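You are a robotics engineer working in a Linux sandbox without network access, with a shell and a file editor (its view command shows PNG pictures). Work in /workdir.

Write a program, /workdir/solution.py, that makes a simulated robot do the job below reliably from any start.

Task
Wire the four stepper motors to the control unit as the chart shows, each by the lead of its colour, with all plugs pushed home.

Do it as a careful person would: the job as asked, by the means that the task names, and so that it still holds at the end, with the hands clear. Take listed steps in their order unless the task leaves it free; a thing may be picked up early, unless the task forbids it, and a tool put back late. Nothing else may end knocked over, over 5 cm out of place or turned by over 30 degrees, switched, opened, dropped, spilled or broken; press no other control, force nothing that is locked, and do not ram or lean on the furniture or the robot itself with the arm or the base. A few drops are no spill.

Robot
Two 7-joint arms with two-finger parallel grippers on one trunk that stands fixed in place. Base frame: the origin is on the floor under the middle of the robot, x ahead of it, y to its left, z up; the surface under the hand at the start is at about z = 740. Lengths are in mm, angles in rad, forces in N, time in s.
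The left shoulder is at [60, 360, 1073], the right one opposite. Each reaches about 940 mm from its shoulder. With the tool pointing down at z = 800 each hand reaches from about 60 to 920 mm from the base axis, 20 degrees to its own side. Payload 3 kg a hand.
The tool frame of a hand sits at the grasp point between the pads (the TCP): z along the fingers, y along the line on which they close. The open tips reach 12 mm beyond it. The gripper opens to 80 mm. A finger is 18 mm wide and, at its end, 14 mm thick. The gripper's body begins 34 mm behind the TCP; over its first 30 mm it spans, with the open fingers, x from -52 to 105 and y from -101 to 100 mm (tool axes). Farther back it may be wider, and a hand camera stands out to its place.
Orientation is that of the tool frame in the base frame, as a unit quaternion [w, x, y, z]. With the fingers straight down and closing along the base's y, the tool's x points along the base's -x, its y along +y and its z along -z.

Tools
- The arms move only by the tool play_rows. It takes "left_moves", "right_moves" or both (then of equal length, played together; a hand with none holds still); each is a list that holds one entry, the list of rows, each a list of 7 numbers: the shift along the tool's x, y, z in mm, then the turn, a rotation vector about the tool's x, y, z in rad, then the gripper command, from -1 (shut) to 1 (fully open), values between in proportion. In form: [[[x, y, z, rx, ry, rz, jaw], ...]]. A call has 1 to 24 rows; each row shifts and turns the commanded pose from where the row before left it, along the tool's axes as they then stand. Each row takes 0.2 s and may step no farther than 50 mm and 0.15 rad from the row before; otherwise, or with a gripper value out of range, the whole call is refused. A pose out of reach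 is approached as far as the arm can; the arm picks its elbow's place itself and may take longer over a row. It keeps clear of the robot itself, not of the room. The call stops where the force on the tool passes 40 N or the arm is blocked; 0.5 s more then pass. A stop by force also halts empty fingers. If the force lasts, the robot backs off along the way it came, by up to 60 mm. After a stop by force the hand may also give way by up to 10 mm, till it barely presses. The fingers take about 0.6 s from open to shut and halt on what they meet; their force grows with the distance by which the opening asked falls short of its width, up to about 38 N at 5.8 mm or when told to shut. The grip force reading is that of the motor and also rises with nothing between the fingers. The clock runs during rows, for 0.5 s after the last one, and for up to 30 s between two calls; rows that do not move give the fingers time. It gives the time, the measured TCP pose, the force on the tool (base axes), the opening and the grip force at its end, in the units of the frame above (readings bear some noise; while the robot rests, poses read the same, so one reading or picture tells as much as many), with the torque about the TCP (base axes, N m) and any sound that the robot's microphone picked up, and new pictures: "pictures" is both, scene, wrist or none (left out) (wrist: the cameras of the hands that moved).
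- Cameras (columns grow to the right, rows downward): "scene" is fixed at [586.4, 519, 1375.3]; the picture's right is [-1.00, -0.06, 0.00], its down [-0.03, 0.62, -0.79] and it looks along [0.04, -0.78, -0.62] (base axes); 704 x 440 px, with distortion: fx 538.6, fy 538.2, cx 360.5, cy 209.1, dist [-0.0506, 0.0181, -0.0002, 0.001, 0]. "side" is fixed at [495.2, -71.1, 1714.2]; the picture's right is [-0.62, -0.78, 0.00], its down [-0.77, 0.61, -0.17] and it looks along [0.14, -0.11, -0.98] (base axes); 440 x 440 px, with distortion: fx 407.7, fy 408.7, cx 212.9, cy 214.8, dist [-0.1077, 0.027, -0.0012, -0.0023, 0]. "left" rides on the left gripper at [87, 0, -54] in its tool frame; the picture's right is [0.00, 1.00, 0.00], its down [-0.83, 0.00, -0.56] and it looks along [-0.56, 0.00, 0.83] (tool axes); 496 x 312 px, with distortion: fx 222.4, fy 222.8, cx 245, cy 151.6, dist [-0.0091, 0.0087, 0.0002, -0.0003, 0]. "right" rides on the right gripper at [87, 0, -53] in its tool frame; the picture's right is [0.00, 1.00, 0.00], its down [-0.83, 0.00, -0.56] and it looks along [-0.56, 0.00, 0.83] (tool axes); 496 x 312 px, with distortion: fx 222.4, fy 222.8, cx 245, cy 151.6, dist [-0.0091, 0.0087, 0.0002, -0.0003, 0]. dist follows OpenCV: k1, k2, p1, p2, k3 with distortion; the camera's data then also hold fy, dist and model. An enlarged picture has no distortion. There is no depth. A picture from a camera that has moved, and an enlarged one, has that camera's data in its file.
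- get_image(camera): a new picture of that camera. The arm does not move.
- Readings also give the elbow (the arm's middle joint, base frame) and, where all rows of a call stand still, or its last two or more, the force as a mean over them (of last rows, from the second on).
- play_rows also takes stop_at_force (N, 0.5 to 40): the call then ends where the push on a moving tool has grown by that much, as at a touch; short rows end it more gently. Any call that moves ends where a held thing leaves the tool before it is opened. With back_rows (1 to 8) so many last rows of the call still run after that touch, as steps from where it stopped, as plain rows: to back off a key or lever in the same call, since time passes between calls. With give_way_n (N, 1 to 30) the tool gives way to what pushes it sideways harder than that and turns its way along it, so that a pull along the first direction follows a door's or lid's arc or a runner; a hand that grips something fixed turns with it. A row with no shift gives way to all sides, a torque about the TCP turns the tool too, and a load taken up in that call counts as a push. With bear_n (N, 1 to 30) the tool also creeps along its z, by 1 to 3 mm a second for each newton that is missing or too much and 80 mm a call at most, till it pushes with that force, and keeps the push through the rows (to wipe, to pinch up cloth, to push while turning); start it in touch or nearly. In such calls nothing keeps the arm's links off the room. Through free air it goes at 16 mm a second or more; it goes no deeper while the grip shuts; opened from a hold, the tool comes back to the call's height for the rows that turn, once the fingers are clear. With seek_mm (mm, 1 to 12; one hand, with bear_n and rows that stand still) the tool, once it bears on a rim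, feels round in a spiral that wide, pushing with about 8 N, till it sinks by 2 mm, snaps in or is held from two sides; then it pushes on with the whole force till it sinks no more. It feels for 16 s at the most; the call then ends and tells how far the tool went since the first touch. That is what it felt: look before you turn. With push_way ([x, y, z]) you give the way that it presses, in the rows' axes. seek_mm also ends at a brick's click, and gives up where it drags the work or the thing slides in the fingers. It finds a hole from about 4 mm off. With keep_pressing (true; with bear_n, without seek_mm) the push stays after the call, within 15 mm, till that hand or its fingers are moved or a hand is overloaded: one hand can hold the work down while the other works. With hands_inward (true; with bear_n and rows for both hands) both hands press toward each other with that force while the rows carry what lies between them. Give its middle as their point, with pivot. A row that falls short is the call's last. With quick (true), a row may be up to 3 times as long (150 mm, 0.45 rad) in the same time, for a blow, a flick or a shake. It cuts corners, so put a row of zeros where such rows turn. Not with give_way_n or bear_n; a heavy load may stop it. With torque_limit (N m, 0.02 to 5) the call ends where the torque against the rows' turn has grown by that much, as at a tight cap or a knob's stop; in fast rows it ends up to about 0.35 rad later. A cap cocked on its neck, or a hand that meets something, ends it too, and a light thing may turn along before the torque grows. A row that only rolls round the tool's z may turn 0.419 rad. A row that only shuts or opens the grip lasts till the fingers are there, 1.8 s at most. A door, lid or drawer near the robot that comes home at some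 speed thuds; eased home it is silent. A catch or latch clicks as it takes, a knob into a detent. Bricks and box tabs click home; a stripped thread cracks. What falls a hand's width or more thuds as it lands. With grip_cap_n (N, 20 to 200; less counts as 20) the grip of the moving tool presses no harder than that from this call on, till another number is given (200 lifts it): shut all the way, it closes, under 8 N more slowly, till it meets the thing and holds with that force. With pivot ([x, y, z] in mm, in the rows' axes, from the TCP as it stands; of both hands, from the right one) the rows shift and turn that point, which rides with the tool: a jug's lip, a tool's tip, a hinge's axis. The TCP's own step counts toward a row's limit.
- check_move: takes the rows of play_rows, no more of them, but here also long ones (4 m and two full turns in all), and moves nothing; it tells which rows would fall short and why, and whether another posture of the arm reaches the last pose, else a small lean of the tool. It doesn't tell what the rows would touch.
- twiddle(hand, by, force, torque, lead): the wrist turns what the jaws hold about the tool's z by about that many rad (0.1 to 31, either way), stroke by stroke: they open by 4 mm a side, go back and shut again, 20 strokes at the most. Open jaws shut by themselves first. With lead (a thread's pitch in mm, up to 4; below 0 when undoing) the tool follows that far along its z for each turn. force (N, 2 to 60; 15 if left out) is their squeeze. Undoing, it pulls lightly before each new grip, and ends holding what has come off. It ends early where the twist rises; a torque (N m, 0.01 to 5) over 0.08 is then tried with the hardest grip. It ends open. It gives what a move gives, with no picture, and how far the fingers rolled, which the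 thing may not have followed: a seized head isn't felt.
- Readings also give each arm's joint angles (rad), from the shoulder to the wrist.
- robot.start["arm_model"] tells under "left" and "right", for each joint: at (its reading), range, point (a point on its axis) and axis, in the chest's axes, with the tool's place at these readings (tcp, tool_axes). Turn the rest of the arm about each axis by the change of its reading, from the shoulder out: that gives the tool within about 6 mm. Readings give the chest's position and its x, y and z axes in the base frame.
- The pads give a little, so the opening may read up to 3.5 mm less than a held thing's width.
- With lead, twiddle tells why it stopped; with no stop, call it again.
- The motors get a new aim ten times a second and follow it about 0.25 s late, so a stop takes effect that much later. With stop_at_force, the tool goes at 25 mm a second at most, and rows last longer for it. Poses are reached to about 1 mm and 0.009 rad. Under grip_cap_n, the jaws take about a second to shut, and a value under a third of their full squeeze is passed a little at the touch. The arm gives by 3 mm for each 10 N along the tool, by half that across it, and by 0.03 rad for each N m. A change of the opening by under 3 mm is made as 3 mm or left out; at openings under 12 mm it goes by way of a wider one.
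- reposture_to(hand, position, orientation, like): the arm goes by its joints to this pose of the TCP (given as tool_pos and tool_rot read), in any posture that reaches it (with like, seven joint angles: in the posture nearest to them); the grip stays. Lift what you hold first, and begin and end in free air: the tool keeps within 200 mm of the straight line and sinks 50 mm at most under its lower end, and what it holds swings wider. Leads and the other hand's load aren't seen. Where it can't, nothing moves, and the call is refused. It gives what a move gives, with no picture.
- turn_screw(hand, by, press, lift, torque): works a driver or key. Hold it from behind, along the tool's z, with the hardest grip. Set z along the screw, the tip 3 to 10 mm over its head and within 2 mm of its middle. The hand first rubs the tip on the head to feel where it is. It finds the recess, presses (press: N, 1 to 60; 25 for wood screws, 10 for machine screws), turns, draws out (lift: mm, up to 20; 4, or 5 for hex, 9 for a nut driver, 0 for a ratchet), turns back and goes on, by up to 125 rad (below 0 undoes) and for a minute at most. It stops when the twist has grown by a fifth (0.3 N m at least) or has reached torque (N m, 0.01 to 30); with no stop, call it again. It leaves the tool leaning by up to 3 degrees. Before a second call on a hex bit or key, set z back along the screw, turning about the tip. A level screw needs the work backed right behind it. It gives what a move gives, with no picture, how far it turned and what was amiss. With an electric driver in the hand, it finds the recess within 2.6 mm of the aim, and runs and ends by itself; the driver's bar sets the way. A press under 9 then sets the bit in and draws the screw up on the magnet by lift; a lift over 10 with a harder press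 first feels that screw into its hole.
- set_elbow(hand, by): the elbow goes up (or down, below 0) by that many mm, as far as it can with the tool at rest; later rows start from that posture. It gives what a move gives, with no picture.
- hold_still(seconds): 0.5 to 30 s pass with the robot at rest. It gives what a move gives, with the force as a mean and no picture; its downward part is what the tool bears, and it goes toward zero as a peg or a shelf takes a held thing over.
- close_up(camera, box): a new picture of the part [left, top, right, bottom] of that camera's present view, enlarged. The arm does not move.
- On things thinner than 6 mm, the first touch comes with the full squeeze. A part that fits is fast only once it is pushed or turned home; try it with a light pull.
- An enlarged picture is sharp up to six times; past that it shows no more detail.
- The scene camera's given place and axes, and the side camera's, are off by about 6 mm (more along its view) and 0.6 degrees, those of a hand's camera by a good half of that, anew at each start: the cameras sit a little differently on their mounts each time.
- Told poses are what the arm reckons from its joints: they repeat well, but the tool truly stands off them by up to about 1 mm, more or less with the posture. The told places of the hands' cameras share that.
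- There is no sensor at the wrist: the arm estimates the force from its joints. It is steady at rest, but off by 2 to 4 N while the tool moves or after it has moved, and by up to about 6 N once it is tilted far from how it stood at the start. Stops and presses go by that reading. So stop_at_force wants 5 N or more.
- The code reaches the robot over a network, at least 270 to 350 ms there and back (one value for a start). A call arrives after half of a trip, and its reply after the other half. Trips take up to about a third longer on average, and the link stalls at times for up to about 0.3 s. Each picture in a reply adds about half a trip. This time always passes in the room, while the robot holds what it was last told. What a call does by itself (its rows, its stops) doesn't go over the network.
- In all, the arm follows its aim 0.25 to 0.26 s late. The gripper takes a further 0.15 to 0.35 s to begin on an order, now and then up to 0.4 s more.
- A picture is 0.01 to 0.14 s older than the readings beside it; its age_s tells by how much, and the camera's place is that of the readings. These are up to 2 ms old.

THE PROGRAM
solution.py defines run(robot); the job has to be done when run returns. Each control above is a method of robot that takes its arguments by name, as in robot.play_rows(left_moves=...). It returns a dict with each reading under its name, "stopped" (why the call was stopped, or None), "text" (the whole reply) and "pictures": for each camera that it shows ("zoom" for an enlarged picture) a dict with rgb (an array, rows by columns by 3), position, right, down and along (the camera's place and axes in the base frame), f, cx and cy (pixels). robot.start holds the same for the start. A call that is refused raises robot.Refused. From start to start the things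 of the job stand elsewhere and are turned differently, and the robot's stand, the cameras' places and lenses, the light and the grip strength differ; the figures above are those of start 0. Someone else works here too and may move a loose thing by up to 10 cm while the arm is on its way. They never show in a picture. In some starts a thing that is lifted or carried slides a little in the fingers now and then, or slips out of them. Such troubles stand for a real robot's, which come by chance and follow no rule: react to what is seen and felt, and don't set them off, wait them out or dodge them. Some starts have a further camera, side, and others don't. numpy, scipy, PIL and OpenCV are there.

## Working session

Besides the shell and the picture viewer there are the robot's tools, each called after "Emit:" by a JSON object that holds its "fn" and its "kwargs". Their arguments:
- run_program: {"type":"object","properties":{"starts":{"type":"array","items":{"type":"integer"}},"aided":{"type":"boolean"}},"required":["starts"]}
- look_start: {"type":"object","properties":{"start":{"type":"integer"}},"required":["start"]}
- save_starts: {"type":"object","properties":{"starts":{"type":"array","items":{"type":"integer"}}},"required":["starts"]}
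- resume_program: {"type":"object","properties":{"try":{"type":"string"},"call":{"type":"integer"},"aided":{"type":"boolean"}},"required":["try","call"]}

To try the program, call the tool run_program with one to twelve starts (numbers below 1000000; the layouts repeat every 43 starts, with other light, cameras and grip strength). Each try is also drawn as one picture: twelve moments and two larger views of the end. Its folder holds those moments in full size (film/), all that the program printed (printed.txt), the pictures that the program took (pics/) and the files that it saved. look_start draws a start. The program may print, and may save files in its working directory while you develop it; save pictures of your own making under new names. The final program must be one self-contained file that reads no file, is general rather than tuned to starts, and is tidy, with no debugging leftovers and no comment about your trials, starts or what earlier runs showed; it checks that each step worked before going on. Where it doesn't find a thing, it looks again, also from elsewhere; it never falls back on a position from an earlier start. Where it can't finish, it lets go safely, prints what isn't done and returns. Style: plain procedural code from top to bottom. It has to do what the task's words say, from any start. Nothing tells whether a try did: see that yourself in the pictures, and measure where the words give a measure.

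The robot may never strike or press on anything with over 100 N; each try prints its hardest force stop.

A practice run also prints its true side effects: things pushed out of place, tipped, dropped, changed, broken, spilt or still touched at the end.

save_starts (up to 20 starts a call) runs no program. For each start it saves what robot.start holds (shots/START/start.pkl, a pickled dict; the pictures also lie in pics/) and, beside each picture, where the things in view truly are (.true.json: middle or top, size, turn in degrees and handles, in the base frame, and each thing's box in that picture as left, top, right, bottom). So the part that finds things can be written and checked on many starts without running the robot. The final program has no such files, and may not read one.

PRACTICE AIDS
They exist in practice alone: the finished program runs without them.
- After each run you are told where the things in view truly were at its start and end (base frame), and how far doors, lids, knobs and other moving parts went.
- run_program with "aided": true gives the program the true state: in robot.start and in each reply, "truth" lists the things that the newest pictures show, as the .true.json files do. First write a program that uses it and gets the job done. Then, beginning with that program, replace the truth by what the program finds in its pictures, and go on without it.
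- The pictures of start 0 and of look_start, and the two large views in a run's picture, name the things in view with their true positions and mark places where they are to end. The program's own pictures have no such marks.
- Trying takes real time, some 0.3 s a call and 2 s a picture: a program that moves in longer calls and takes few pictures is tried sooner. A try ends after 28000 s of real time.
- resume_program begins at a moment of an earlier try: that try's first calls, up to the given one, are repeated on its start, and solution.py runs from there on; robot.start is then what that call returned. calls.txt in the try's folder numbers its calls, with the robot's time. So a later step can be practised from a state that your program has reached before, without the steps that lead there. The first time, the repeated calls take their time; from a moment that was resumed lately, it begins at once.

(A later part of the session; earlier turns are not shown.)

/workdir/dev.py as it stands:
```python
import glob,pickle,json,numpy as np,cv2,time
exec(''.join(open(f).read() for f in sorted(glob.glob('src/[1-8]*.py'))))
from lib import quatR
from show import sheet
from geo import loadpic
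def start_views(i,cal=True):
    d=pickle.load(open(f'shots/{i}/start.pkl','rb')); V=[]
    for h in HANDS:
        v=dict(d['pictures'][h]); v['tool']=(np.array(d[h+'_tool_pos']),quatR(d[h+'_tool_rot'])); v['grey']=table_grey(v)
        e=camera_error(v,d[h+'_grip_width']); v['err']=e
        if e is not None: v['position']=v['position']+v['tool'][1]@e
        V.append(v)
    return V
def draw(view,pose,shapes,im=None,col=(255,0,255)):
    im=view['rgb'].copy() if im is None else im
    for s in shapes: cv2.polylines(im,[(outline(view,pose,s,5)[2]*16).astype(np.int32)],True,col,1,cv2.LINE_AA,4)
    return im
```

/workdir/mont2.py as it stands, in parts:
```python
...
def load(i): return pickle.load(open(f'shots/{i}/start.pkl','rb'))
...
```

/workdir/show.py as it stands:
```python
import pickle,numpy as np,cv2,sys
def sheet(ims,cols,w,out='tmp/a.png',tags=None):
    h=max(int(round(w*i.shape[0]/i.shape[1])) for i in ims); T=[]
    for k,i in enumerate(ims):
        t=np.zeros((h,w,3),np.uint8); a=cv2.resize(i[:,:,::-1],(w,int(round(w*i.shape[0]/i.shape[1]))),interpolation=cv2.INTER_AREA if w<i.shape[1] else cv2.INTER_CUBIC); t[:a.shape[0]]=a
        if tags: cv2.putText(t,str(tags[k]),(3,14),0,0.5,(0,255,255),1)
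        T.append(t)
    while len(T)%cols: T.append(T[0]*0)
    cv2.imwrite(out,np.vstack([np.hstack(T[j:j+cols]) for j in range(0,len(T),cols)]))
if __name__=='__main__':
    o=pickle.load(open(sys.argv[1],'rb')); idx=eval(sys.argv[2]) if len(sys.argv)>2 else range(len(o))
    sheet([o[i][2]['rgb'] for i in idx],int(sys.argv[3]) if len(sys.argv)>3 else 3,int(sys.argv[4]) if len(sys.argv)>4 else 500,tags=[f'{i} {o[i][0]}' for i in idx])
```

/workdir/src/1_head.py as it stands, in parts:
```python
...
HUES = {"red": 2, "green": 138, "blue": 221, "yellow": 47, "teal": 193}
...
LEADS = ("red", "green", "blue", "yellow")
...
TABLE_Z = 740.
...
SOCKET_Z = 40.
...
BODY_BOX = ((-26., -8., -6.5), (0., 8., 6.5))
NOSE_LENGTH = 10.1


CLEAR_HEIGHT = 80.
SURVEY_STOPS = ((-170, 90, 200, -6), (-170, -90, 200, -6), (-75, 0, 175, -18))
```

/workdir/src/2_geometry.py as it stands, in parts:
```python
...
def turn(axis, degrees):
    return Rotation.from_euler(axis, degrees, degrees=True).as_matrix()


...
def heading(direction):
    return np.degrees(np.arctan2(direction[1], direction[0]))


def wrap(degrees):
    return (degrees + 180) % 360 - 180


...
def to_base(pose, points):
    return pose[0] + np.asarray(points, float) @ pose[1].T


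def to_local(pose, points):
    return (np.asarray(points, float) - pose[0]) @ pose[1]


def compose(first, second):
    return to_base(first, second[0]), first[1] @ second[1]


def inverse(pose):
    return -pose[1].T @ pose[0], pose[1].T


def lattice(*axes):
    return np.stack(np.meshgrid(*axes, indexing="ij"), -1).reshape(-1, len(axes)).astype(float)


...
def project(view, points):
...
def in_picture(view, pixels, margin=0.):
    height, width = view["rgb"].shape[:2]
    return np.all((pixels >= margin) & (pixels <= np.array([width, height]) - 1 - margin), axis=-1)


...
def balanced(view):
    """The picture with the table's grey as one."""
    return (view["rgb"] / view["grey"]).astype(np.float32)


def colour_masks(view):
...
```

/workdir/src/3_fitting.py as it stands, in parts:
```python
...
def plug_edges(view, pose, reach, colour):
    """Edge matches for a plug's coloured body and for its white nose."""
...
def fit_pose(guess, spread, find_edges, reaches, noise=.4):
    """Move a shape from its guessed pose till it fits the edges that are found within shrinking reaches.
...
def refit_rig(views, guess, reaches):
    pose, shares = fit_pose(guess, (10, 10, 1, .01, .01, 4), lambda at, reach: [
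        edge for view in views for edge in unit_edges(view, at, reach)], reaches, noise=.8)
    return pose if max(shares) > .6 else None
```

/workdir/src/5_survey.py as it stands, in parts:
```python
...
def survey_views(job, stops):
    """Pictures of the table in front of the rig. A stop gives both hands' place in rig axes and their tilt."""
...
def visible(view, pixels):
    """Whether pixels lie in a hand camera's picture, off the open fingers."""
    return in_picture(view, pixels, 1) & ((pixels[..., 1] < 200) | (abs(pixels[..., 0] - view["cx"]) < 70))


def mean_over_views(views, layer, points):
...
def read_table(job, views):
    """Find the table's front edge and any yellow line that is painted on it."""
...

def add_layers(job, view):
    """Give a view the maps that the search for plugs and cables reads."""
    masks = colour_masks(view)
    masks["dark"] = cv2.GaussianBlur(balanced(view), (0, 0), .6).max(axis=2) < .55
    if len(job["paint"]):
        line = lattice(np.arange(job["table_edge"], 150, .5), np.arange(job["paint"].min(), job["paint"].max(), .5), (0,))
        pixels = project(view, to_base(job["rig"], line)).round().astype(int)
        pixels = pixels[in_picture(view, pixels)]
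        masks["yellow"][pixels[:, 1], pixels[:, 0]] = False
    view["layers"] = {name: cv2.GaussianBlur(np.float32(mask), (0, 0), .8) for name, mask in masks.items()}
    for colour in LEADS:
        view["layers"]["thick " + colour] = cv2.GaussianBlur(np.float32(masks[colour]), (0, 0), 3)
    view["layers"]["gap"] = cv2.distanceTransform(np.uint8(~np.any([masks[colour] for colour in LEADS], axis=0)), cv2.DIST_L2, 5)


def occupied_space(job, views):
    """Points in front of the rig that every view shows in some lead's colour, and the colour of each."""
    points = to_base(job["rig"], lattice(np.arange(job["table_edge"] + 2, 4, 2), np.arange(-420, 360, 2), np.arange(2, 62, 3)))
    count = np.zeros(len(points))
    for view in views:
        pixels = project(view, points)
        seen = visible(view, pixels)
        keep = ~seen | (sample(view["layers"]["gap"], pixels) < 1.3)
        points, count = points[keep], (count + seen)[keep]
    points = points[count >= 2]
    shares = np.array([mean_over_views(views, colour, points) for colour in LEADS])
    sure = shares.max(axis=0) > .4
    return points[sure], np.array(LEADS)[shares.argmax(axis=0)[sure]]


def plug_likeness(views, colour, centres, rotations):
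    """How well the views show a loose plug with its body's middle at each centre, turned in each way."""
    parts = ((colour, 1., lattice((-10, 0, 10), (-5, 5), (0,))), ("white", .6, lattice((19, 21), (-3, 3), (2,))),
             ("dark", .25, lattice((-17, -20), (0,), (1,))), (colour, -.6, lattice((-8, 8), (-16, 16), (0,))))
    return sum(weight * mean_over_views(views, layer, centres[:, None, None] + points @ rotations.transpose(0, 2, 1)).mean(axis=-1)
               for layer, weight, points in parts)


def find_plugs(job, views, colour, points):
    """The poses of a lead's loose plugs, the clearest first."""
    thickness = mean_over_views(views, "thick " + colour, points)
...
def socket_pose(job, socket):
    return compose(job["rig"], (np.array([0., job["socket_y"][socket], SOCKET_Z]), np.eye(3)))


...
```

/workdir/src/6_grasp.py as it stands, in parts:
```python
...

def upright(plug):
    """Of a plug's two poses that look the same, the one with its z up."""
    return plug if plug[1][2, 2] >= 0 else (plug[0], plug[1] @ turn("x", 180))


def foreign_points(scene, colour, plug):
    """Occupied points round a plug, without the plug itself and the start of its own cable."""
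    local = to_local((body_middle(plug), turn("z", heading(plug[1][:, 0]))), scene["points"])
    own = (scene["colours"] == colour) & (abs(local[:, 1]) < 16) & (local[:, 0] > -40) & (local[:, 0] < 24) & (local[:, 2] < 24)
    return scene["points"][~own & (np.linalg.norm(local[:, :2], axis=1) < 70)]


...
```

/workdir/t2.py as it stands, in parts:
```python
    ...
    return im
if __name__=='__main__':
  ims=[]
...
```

```bash
cd /workdir; for s in 1 8 20; do echo "#$s"; grep -E "^(pull|do|==|   (blue|green|red|yellow))" runs/008_start$s/printed.txt | awk '/^==/{n++} n<=7' | tr -d "'[]" | sed 's/\.[0-9]//g' | awk '{ if ($0 ~ /^   /) { if (last[$1]!=substr($0,1,22)) print; last[$1]=substr($0,1,22)} else if ($0 !~ /^==/) print }' | head -34; done
```

```text
#1
pull 0
   blue (-87 19 5 | -97 0 -0), (-41 14 6 | -97 -0 -1)
   green (-33 -79 6 | 79 -0 -0), (-78 -70 5 | 80 -1 -1)
   red (-194 23 5 | -96 0 -1), (-148 18 5 | -96 0 -0)
   yellow (-201 -90 5 | 95 -1 0), (-155 -86 5 | 95 -1 1)
do red M1 left 8
down 0 0 1 0 0 2.  None
   green (-35 -79 8 | 83 -7 -1), (-78 -70 6 | 77 3 -0)
   red (-142 -9 5 | -110 -0 -2)
do red X left 4
down -0 -0  0 -0 -0  0 None
   green (-78 -70 5 | 78 1 0), (-33 -79 6 | 79 0 -1)
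do yellow M4 right 8
down -0  0  0 -0 -0  1 None
   blue (-42 15 7 | -95 2 1), (-86 19 5 | -97 1 0)
   green (-33 -79 5 | 78 1 1), (-78 -70 5 | 78 2 -1)
   yellow (-86 -0 5 | 83 0 -0)
do yellow E right 8
down 0 0.  0  0 -1  2 stopped in row 6 (right hand): the force on the tool changed by as much as was asked; the commanded pose now lies on the rows line, as far along as the tool got
   blue (-86 22 5 | -96 -0 -0), (-41 13 5 | -97 -0 -1)
   green (-78 -70 5 | 79 -1 -1), (-33 -79 5 | 79 -0 1)
do blue M3 right 9
down -0 -0.  -0 -0 -0  2 None
   blue (-18 16 6 | -11 1 1), (-6 -19 53 | 4 -31 -1)
   green (-78 -71 6 | 77 3 0), (-33 -79 5 | 79 -0 -1)
do blue M3 right 2
   blue (-19 16 6 | -11 -0 -0), (0 -22 48 | -3 -17 9)
   green (-78 -70 6 | 79 0 -1), (-33 -79 5 | 80 -1 0)
do blue Z left 8
down 0 0.  0  1  1 -0 None
#8
pull 0
   blue (-40 79 7 | -88 4 -0), (-84 77 5 | -88 1 1)
   green (-79 -48 5 | 75 3 -1), (-34 -58 5 | 73 5 4)
   red (-170 95 5 | -73 0 -4), (-126 109 4 | -73 1 1)
   yellow (-124 -99 5 | 63 2 -1), (-166 -79 6 | 64 1 3)
do red M1 left 8
down -0 -0 -0 0 0 1 None
   blue (-39 78 6 | -88 4 1), (-85 77 5 | -90 -0 2)
   green (-80 -48 5 | 77 1 -2), (-34 -58 5 | 74 5 2)
   red (-104 100 5 | -37 -0 -2)
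do green M2 right 7
down -0  0  0 -1 -1.   0 None
   blue (-39 78 5 | -87 4 3), (-84 77 5 | -90 0 2)
   green (-13 -59 5 | 36 1 1)
   yellow (-125 -85 6 | 62 3 1), (-166 -79 6 | 63 2 6)
do green Y right 2
down 0 0 0 -0 -2 -0 None
   blue (-41 79 8 | -88 3 2), (-85 77 5 | -89 1 3)
   yellow (-148 -69 6 | 61 2 -3), (-130 -78 6 | 65 4 -2)
do blue M3 left 19
down  1 -1  4 -0  1  3.  stopped in row 6 (left hand): the force on the tool changed by as much as was asked; the commanded pose now lies on the rows line, as far along as the tool got
   blue (-74 78 5 | -89 1 -0), (-40 78 5 | -88 3 -0)
   red (-88 154 5 | 41 3 -0)
do red X left 20
down 0 0 0 0 1.  5.  None
   blue (-39 78 5 | -87 2 2), (-77 81 5 | -90 1 1)
do blue M3 left 22
down  0 -0  0.  -0  0.   2 None
   blue (-8 66 4 | -28 4 4)
do yellow E right 29
down  0 -0 13 1 0 0 stopped in row 4 (right hand): the force on the tool changed by as much as was asked; the commanded pose now lies on the rows line, as far along as the tool got
#20
pull 0
   blue (-89 32 5 | -97 -0 0), (-43 27 6 | -98 -1 -1)
   green (-34 -18 8 | 90 1 0), (-79 -18 5 | 91 -1 0)
   red (-130 37 5 | -76 2 1), (-174 26 5 | -77 0 0)
   yellow (-167 -51 6 | 85 -1 5), (-121 -55 6 | 85 0 1)
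do red X left 8
down -0 -0.   0 -0 -1 -0 stopped in row 6 (left hand): the force on the tool changed by as much as was asked; the commanded pose now lies on the rows line, as far along as the tool got
   green (-35 -19 8 | 90 2 0), (-79 -18 5 | 91 -1 -0)
   red (-174 26 5 | -77 0 1)
do red M1 left 4
down -0  0  0 -2  0  0 stopped in row 6 (left hand): the force on the tool passed its limit at 40 N (the readings are from after the stop); the commanded pose is now the measured one
do yellow M4 right 8
down 0 0 0 -0 -0 -0 None
   blue (-43 27 6 | -97 -0 0), (-89 32 5 | -97 1 0)
   green (-34 -18 7 | 90 3 -1), (-79 -19 7 | 91 -8 -3)
   yellow (-94 7 6 | 86 -1 0)
do yellow E right 8
down -0  1  3 -1  0  5 None
   blue (-89 32 5 | -97 -0 1), (-43 27 6 | -98 -1 1)
   green (-35 -19 9 | 93 -4 0), (-78 -18 5 | 90 -1 -0)
   yellow (-3 -149 41 | -0 -11 1)
do yellow E right 4
down -0 -0  0.  0 0 1 None
   green (-78 -18 5 | 89 4 -1), (-35 -19 9 | 91 2 -0)
   yellow (-28 -96 8 | 13 15 4)
do green M2 right 11
down  0 -0  0  0 -1  1 None
   green (-9 -12 7 | 70 -2 -0)
   yellow (-45 -70 10 | 11 23 -18)
do yellow E right 6
down -0 -0.  -0.   0.  -0 -1 None
```

View /workdir/runs/008_start8/film.png

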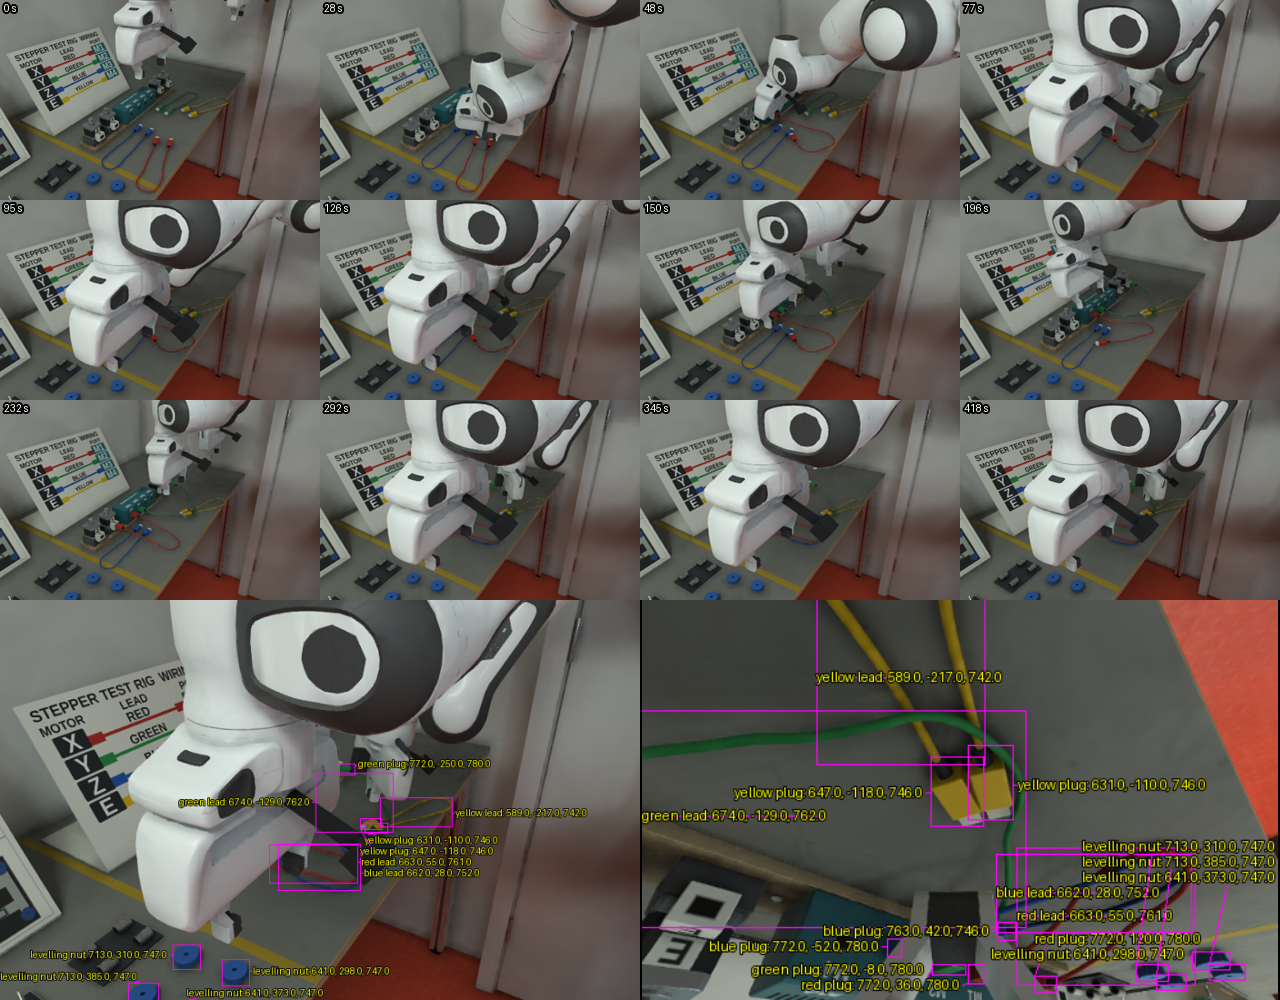

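```bash
cd /workdir
python3 - <<'EOF'
from dev import *
job,sc=pickle.load(open('runs/008_start20/s08.pkl','rb'))
sheet([v['rgb'] for v in sc['views']],2,800)
EOF
```

```text
(no output)
```

View /workdir/tmp/a.png

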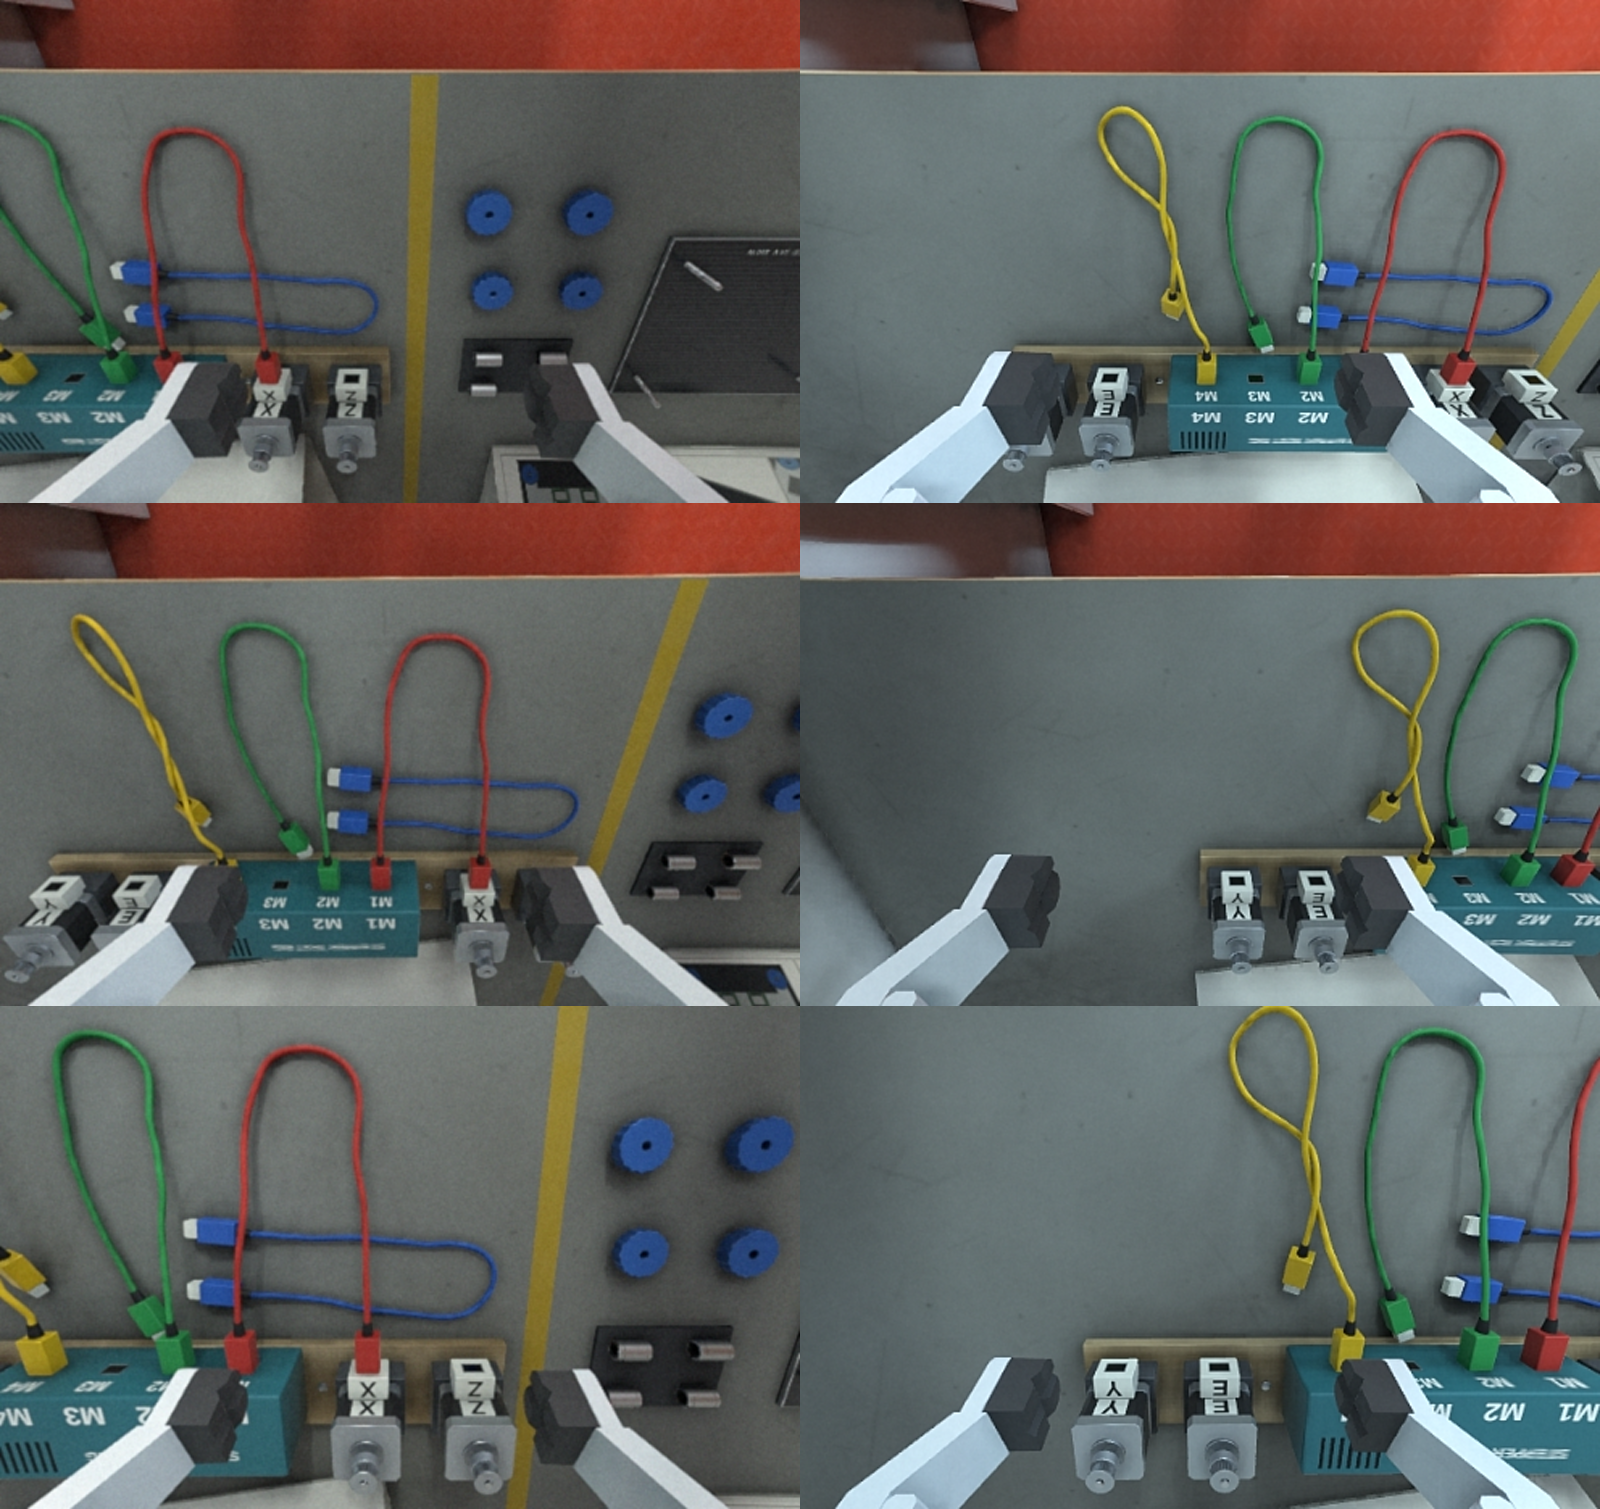

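```bash
cd /workdir && cat > t3.py <<'EOF'
from dev import *
import sys
def ridge_layers(view):
    hue, saturation, value = cv2.split(cv2.cvtColor(cv2.GaussianBlur(balanced(view), (0, 0), .6), cv2.COLOR_RGB2HSV))
    for colour in LEADS:
        soft = np.exp(-(wrap(hue - HUES[colour]) / (22 if colour=='green' else 13)) ** 2) * np.clip((saturation - .15) / .45, 0, 1) * (value > .25)
        view["layers"]["thin " + colour] = np.float32(np.clip((cv2.GaussianBlur(soft, (0, 0), 1.2) - cv2.GaussianBlur(soft, (0, 0), 5)) / .5, 0, 1))
def trace_cable(views, colour, plug, steps=72):
    bends = np.radians(lattice((-26, -14, -6, 0, 6, 14, 26), (-14, -6, 0, 6, 14)))
    paths = to_base(plug, [-35, 0, 0]) + lattice((0,), (-2,0,2), (-2,0,2))[:, None] @ plug[1].T
    angles = np.tile([np.arctan2(-plug[1][1, 0], -plug[1][0, 0]), np.arcsin(-plug[1][2, 0])], (len(paths), 1))
    scores = np.zeros(len(paths))
    best = -1., paths[0]
    for _ in range(steps):
        yaw, climb = (angles[:, None] + bends).reshape(-1, 2).T
        parents = np.repeat(np.arange(len(paths)), len(bends))
        ends = paths[parents, -1] + 6 * np.column_stack([np.cos(yaw) * np.cos(climb), np.sin(yaw) * np.cos(climb), np.sin(climb)])
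        gains = mean_over_views(views, "thin " + colour, ends) - .3 - np.tile(np.sum(bends ** 2 * [1., 2.], axis=1), len(paths))
        totals = scores[parents] + gains - .3 * climb ** 2 - np.maximum(TABLE_Z + 1 - ends[:, 2], 0) * .1
        order = np.argsort(-totals)[:2000]
        _, first = np.unique(np.round(np.column_stack([ends[order] / 1.5, yaw[order] * 4, climb[order] * 4])), axis=0, return_index=True)
        keep = order[np.sort(first)[:120]]
        paths = np.concatenate([paths[parents[keep]], ends[keep, None]], axis=1)
        angles, scores = np.column_stack([yaw[keep], climb[keep]]), totals[keep]
        if scores[0] > best[0]:
            best = scores[0], paths[0]
    return best[1],best[0]
def ortho(job,views,z=3):
    g=to_base(job['rig'],lattice(np.arange(20,-270,-1.),np.arange(380,-400,-1.),(z,))).reshape(290,780,3)
    S=[]
    for v in views:
        p=project(v,g); im=cv2.remap(balanced(v),np.float32(p[...,0]),np.float32(p[...,1]),cv2.INTER_LINEAR); im[~visible(v,p)]=np.nan; S.append(im)
    return np.uint8(np.clip(np.nan_to_num(np.nanmedian(S,axis=0))*70,0,255))
COL=dict(red=(255,120,120),green=(120,255,120),blue=(140,170,255),yellow=(255,255,120))
if __name__=='__main__':
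  import warnings; warnings.simplefilter('ignore')
  ims=[]
  for f in sys.argv[1:]:
    job,sc=pickle.load(open('runs/008_start%s/s%02d.pkl'%(f.split(':')[0],int(f.split(':')[1])),'rb')); V=sc['views']
    for v in V: ridge_layers(v)
    im=ortho(job,V); px=lambda P:np.int32(np.stack([380-P[...,1],20-P[...,0]],-1)); t=time.time(); out=[]
    for c in LEADS:
        A=[socket_pose(job,s) for s in job['plugged'] if job['plugged'][s]==c]+sc['plugs'][c]
        for k,p in enumerate(A[:2]):
            tr,s=trace_cable(V,c,p); L=to_local(job['rig'],tr); out.append('%s%d/%.0f'%(c[0],6*len(tr)-6,s))
            cv2.polylines(im,[px(L)],False,COL[c] if k==0 else (255,255,255),1)
            if k==0:
                for q in L[4::10]: cv2.putText(im,'%d'%q[2],tuple(px(q).tolist()),0,.4,(255,255,255),1)
    print(f,round(time.time()-t,1),*out); ims.append(im)
  sheet(ims,2,780,tags=sys.argv[1:])
EOF
python3 t3.py 1:0 1:5 2:8 8:5 8:9 10:7 13:7 20:8
```

```text
1:0 2.3 r420/40 r420/40 g420/27 g420/27 b420/41 b420/41 y420/44 y420/45
1:5 2.3 r432/41 r420/36 g420/20 g420/20 b432/44 b426/42 y432/42 y432/37
2:8 2.4 r252/21 r432/39 g420/26 g432/27 b420/38 b432/39 y432/40 y432/41
8:5 2.5 r432/41 r426/39 g432/32 g432/32 b420/31 b420/31 y420/40 y420/39
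8:9 2.5 r432/36 r426/34 g432/31 g432/31 b426/32 b432/33 y420/40 y420/40
10:7 2.3 r432/29 r372/25 g420/20 g420/20 b432/41 b432/41 y432/36 y432/35
13:7 2.2 r432/40 r432/36 g420/24 b432/42 b432/43 y432/41 y432/42
20:8 2.5 r426/40 r432/41 g432/36 g432/36 b420/36 b420/36 y432/38 y432/34
```

View /workdir/tmp/a.png

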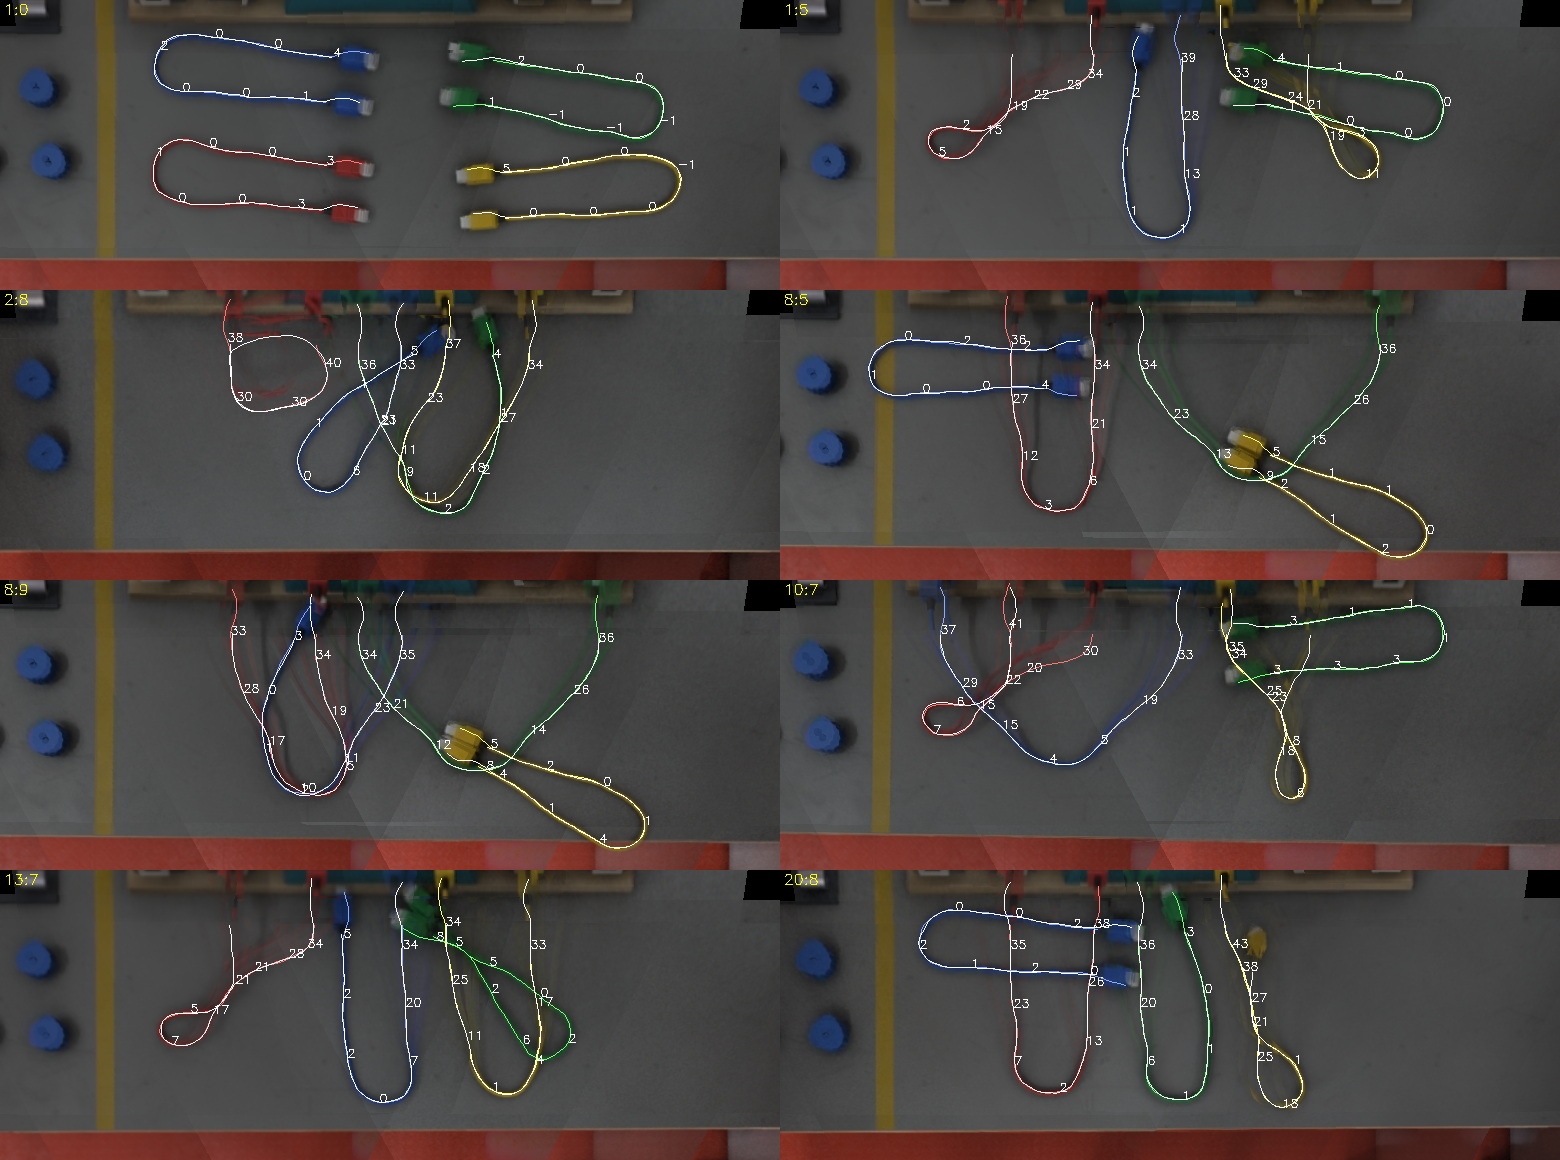

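```bash
cd /workdir && cp -r src src_v1 && python3 - <<'EOF'
s=open('src/1_head.py').read()
s=s.replace('''NOSE_LENGTH = 10.1


CLEAR''','''NOSE_LENGTH = 10.1
TAIL_END = (-35., 0., 0.)
CABLE_STEP, CABLE_STEPS = 6., 64

CLEAR''')
open('src/1_head.py','w').write(s)
s=open('src/5_survey.py').read()
a=s.index('def add_layers')
s=s[:a]+'''def add_layers(job, view):
    """Give a view the maps that the search for plugs and cables reads."""
    hue, saturation, value = cv2.split(cv2.cvtColor(cv2.GaussianBlur(balanced(view), (0, 0), .6), cv2.COLOR_RGB2HSV))
    masks = dict(colour_masks(view), dark=value < .55)
    if len(job["paint"]):
        line = lattice(np.arange(job["table_edge"], 150, .5), np.arange(job["paint"].min(), job["paint"].max(), .5), (0,))
        pixels = project(view, to_base(job["rig"], line)).round().astype(int)
        pixels = pixels[in_picture(view, pixels)]
        masks["yellow"][pixels[:, 1], pixels[:, 0]] = False
    view["layers"] = {name: blurred(mask, .8) for name, mask in masks.items()}
    for colour in LEADS:
        tint = np.exp(-(wrap(hue - HUES[colour]) / (22 if colour == "green" else 13)) ** 2)
        tint *= np.clip((saturation - .15) / .45, 0, 1) * (value > .25)
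        view["layers"]["thin " + colour] = np.clip(2 * (blurred(tint, 1.2) - blurred(tint, 5)), 0, 1)
        view["layers"]["thick " + colour] = blurred(masks[colour], 3)


def blurred(image, sigma):
    return cv2.GaussianBlur(np.float32(image), (0, 0), sigma)


def lumps(job, views, colour):
    """Places in front of the rig where the views agree on something of this colour that is thicker than a cable."""
    points = to_base(job["rig"], lattice(np.arange(job["table_edge"] + 4, 4, 4), np.arange(-440, 380, 4), np.arange(7, 60, 5)))
    thickness = mean_over_views(views, "thick " + colour, points)
    points = points[np.argsort(-thickness)[:np.sum(thickness > .55)]]
    middles = []
    while len(points):
        middles.append(points[0])
        points = points[np.linalg.norm((points - points[0]) * [1, 1, .6], axis=1) > 14]
    return middles


def body_middle(plug):
    return to_base(plug, [-13, 0, 0])


def upright(plug):
    """Of a plug's two poses that look the same, the one with its z up."""
    return plug if plug[1][2, 2] >= 0 else (plug[0], plug[1] @ turn("x", 180))


def socket_pose(job, socket):
    return compose(job["rig"], (np.array([1., job["socket_y"][socket], SOCKET_Z]), np.eye(3)))


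def plug_likeness(views, colour, centres, rotations):
    """How well the views show a loose plug with its body's middle at each centre, turned in each way."""
    parts = ((colour, 1., lattice((-10, 0, 10), (-5, 5), (0,))), ("white", .6, lattice((19, 21), (-3, 3), (2,))),
             ("dark", .25, lattice((-17, -20), (0,), (1,))), (colour, -.6, lattice((-8, 8), (-16, 16), (0,))))
    return sum(weight * mean_over_views(views, layer, centres[:, None, None] + points @ rotations.transpose(0, 2, 1)).mean(axis=-1)
               for layer, weight, points in parts)


def fit_plug(views, colour, guess, spread, reaches, noise):
    """A plug's pose, and the share of its body's and its nose's outline that fits."""
    pose, shares = fit_pose(guess, spread, lambda at, reach: [
        edge for view in views for edge in plug_edges(view, at, reach, colour)], reaches, noise)
    return pose, np.mean(shares[::2]), np.mean(shares[1::2])


def plug_near(views, colour, middle, yaws):
    """The plug that fits best near a place, and how sure that is, from 0 to about 3."""
    rotations = np.array([turn("z", yaw) @ turn("y", pitch) for yaw in yaws for pitch in (-25, 0, 25)])
    centres = middle + lattice(*[(-4, 0, 4)] * 3)
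    centres[:, 2] = np.maximum(centres[:, 2], TABLE_Z + 6.5)
    likeness = plug_likeness(views, colour, centres, rotations) - .05 * abs(rotations[:, 2, 0])
    i, k = np.unravel_index(likeness.argmax(), likeness.shape)
    guess = centres[i] + 13 * rotations[k][:, 0], rotations[k]
    near = [view for view in views if visible(view, project(view, to_base(guess, [[10, 0, 0], [-26, 0, 0]]))).all()]
    if likeness[i, k] < .9 or not near:
        return guess, likeness[i, k]
    pose, body_share, nose_share = fit_plug(near, colour, guess, (4, 4, 4, 12, 12, 12), (5, 4, 3, 2), .7)
    likeness = plug_likeness(views, colour, body_middle(pose)[None], pose[1][None])[0, 0]
    return upright(pose), likeness + body_share + nose_share / 2


def trace_cable(views, colour, plug):
    """Follow a cable from a plug's tail for its whole length. Returns its points and how well they show."""
    bends = np.radians(lattice((-26, -14, -6, 0, 6, 14, 26), (-14, -6, 0, 6, 14)))
    paths = to_base(plug, TAIL_END + lattice((0,), (-2, 0, 2), (-2, 0, 2)))[:, None]
    angles = np.tile([np.arctan2(-plug[1][1, 0], -plug[1][0, 0]), np.arcsin(-plug[1][2, 0])], (len(paths), 1))
    scores = np.zeros(len(paths))
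    for _ in range(CABLE_STEPS):
        parents = np.repeat(np.arange(len(paths)), len(bends))
        yaw, climb = (angles[:, None] + bends).reshape(-1, 2).T
        ends = paths[parents, -1] + CABLE_STEP * np.column_stack([np.cos(yaw) * np.cos(climb),
                                                                  np.sin(yaw) * np.cos(climb), np.sin(climb)])
        totals = (scores[parents] + mean_over_views(views, "thin " + colour, ends) - np.tile(bends ** 2 @ [1, 2], len(paths))
                  - .3 * climb ** 2 - .1 * np.maximum(TABLE_Z + 1 - ends[:, 2], 0))
        order = np.argsort(-totals)[:2000]
        _, first = np.unique(np.column_stack([ends / 1.5, 4 * yaw, 4 * climb])[order].round(), axis=0, return_index=True)
        keep = order[np.sort(first)[:120]]
        paths = np.concatenate([paths[parents[keep]], ends[keep, None]], axis=1)
        angles, scores = np.column_stack([yaw, climb])[keep], totals[keep]
    return np.maximum(paths[0], [-np.inf, -np.inf, TABLE_Z + 2]), scores[0] / CABLE_STEPS


def read_lead(job, views, colour, middles):
    """A lead's cable and its loose ends, each with its plug's pose, the cable from there on, and whether it is seen."""
    seated = [socket_pose(job, socket) for socket in job["wiring"][colour] if socket in job["plugged"]]
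    taken = [body_middle(socket_pose(job, socket)) for socket in job["plugged"]]
    found = [plug_near(views, colour, middle, range(0, 360, 12)) for middle in middles
             if len(seated) < 2 and all(np.linalg.norm(middle - other) > 14 for other in taken)]
    found = sorted(((plug, sure) for plug, sure in found
                    if sure > 2 and all(np.linalg.norm(body_middle(plug) - other) > 15 for other in taken)),
                   key=lambda pair: -pair[1])
    if not seated and not found:
        return np.zeros((0, 3)), []
    first = seated[0] if seated else found[0][0]
    cable, shows = trace_cable(views, colour, first)
    ends = [] if seated else [{"colour": colour, "plug": first, "cable": cable, "seen": True}]
    if len(seated) < 2:
        way = (cable[-2] - cable[-5]) / np.linalg.norm(cable[-2] - cable[-5])
        middle = cable[-1] + 22 * way
        found.append(plug_near(views, colour, middle, heading(way) + np.arange(-36, 37, 12)))
        others = [(sure + (np.linalg.norm(body_middle(plug) - middle) < 25), sure, plug) for plug, sure in found
                  if np.linalg.norm(body_middle(plug) - body_middle(first)) > 12]
        _, sure, second = max(others, key=lambda other: other[0], default=(0, 0, None))
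        log('   lead',colour,round(shows,2),[round(f[1],1) for f in found],None if second is None else round(np.linalg.norm(body_middle(second) - middle)))
        if sure > 1.7:
            ends.append({"colour": colour, "plug": second, "cable": trace_cable(views, colour, second)[0], "seen": True})
        elif second is not None and shows > .45:
            ends.append({"colour": colour, "plug": second, "cable": cable[::-1], "seen": False})
    return cable, ends


def read_scene(job, views):
    """The leads' cables by colour, their loose ends, and other coloured things that lie about."""
    if "paint" not in job:
        job["rig"] = refit_rig(views, job["rig"], (4, 3, 2)) or job["rig"]
        read_table(job, views)
    for view in views:
        add_layers(job, view)
    scene = {"views": views, "cables": {}, "ends": [], "things": []}
    for colour in LEADS:
        middles = lumps(job, views, colour)
        scene["cables"][colour], ends = read_lead(job, views, colour, middles)
        scene["ends"] += ends
        scene["things"] += [middle for middle in middles if middle[2] < TABLE_Z + 20 and not any(
            np.linalg.norm(scene["cables"][colour] - middle, axis=1) < 45)]
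    return scene


def survey(job):
    return read_scene(job, survey_views(job, SURVEY_STOPS))


'''
open('src/5_survey.py','w').write(s)
s=open('src/6_grasp.py').read()
a=s.index('def upright'); b=s.index('def foreign_points'); s=s[:a]+s[b:]
open('src/6_grasp.py','w').write(s)
EOF
cat > t4.py <<'EOF'
from dev import *
import sys,warnings; warnings.simplefilter('ignore')
WIRING={'red':('X','M1'),'green':('Y','M2'),'blue':('Z','M3'),'yellow':('E','M4')}
def ortho(job,views,z=3):
    g=to_base(job['rig'],lattice(np.arange(20,-270,-1.),np.arange(380,-400,-1.),(z,))).reshape(290,780,3)
    S=[]
    for v in views:
        p=project(v,g); im=cv2.remap(balanced(v),np.float32(p[...,0]),np.float32(p[...,1]),cv2.INTER_LINEAR); im[~visible(v,p)]=np.nan; S.append(im)
    return np.uint8(np.clip(np.nan_to_num(np.nanmedian(S,axis=0))*75,0,255))
COL=dict(red=(255,120,120),green=(120,255,120),blue=(140,170,255),yellow=(255,255,120))
def top(job,sc):
    im=ortho(job,sc['views']); px=lambda P:np.int32(np.stack([380-to_local(job['rig'],P)[...,1],20-to_local(job['rig'],P)[...,0]],-1))
    for c in LEADS:
        if len(sc['cables'][c]): cv2.polylines(im,[px(sc['cables'][c])],False,COL[c],1)
    for e in sc['ends']:
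        cv2.polylines(im,[px(to_base(e['plug'],[[10,0,0],[0,8,0],[-26,8,0],[-26,-8,0],[0,-8,0]]))],True,(255,255,255) if e['seen'] else (255,0,255),1)
    for t in sc['things']: cv2.circle(im,px(t).tolist(),4,(255,0,255),1)
    for s in job['plugged']: cv2.circle(im,px(socket_pose(job,s)[0]).tolist(),6,(255,255,255),-1)
    return im
def load(run,f):
    job,sc=pickle.load(open('runs/%s_start%s/s%02d.pkl'%(run,f.split(':')[0],int(f.split(':')[1])),'rb'))[:2]; job.setdefault('wiring',WIRING); return job,sc
if __name__=='__main__':
  ims=[]; redo='-r' in sys.argv; A=[a for a in sys.argv[2:] if a[0]!='-']
  for f in A:
    job,sc=load(sys.argv[1],f); t=time.time()
    if redo: sc=read_scene(job,sc['views']); print(f,round(time.time()-t,1))
    ims.append(top(job,sc))
  sheet(ims,2 if len(A)<9 else 3,780 if len(A)<9 else 560,tags=A)
EOF
cat > src/8_log.py <<'EOF'
import pickle,os
def log(*a):
    if os.path.exists('src'): print(*a)
    else: print(*a,file=open('log.txt','a'))
def show(job,pose):
    p=compose(inverse(job['rig']),pose); return '(%.0f %.0f %.0f|%.0f %.0f %.0f)'%(*p[0],*Rotation.from_matrix(p[1]).as_euler('ZYX',degrees=True))
def dump(job,name,sc): pickle.dump(({k:v for k,v in job.items() if k not in('robot','readings')},dict(sc,views=[{k:v for k,v in w.items() if k!='layers'} for w in sc['views']])),open(name+'.pkl','wb'))


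EOF
python3 t4.py 008 -r 1:0 1:7 2:8 8:5 8:9 10:8 13:7 20:8 | sed 's/np.float64//g'
```

```text
   lead red 0.91 [(3.1), (3.1), (3.1), (3.1)] 3
   lead green 0.7 [(3.2), (3.2), (3.2), (3.1), (3.1), (3.1), (2.8), (3.1)] 7
   lead blue 0.91 [(3.1), (3.1), (3.1), (3.1), (3.1), (3.0), (2.5), (3.1)] 4
   lead yellow 0.97 [(3.3), (3.2), (3.2), (3.2), (3.2)] 4
1:0 11.6
   lead green 0.59 [(3.2), (3.2), (3.2), (2.7), (2.7), (2.7)] 6
   lead blue 0.93 [(2.7), (2.4), (2.7)] 7
1:7 5.7
   lead green 0.69 [(2.7), (2.7)] 6
   lead blue 0.87 [(2.6), (2.6), (2.6)] 4
2:8 5.5
   lead blue 0.76 [(3.0), (2.9), (2.9), (2.9), (2.4), (2.9)] 5
   lead yellow 0.91 [(2.9), (2.8), (2.7), (2.8)] 3
8:5 8.0
   lead blue 0.78 [(2.5), (2.5), (2.5)] 3
   lead yellow 0.91 [(2.8), (2.8), (2.7), (2.7), (2.5), (2.0), (2.7)] 2
8:9 6.8
   lead green 0.73 [(2.6), (2.2), (0.7)] 6
10:8 2.2
   lead green 0.67 [(2.4), (0.8)] 5
   lead blue 0.93 [(2.6), (2.6)] 3
13:7 4.6
   lead green 0.83 [(3.1), (2.6), (2.4), (3.1)] 5
   lead blue 0.84 [(2.9), (2.9), (2.9), (2.8), (2.9)] 4
   lead yellow 0.83 [(2.5), (2.2), (0.4)] 31
20:8 5.8
```

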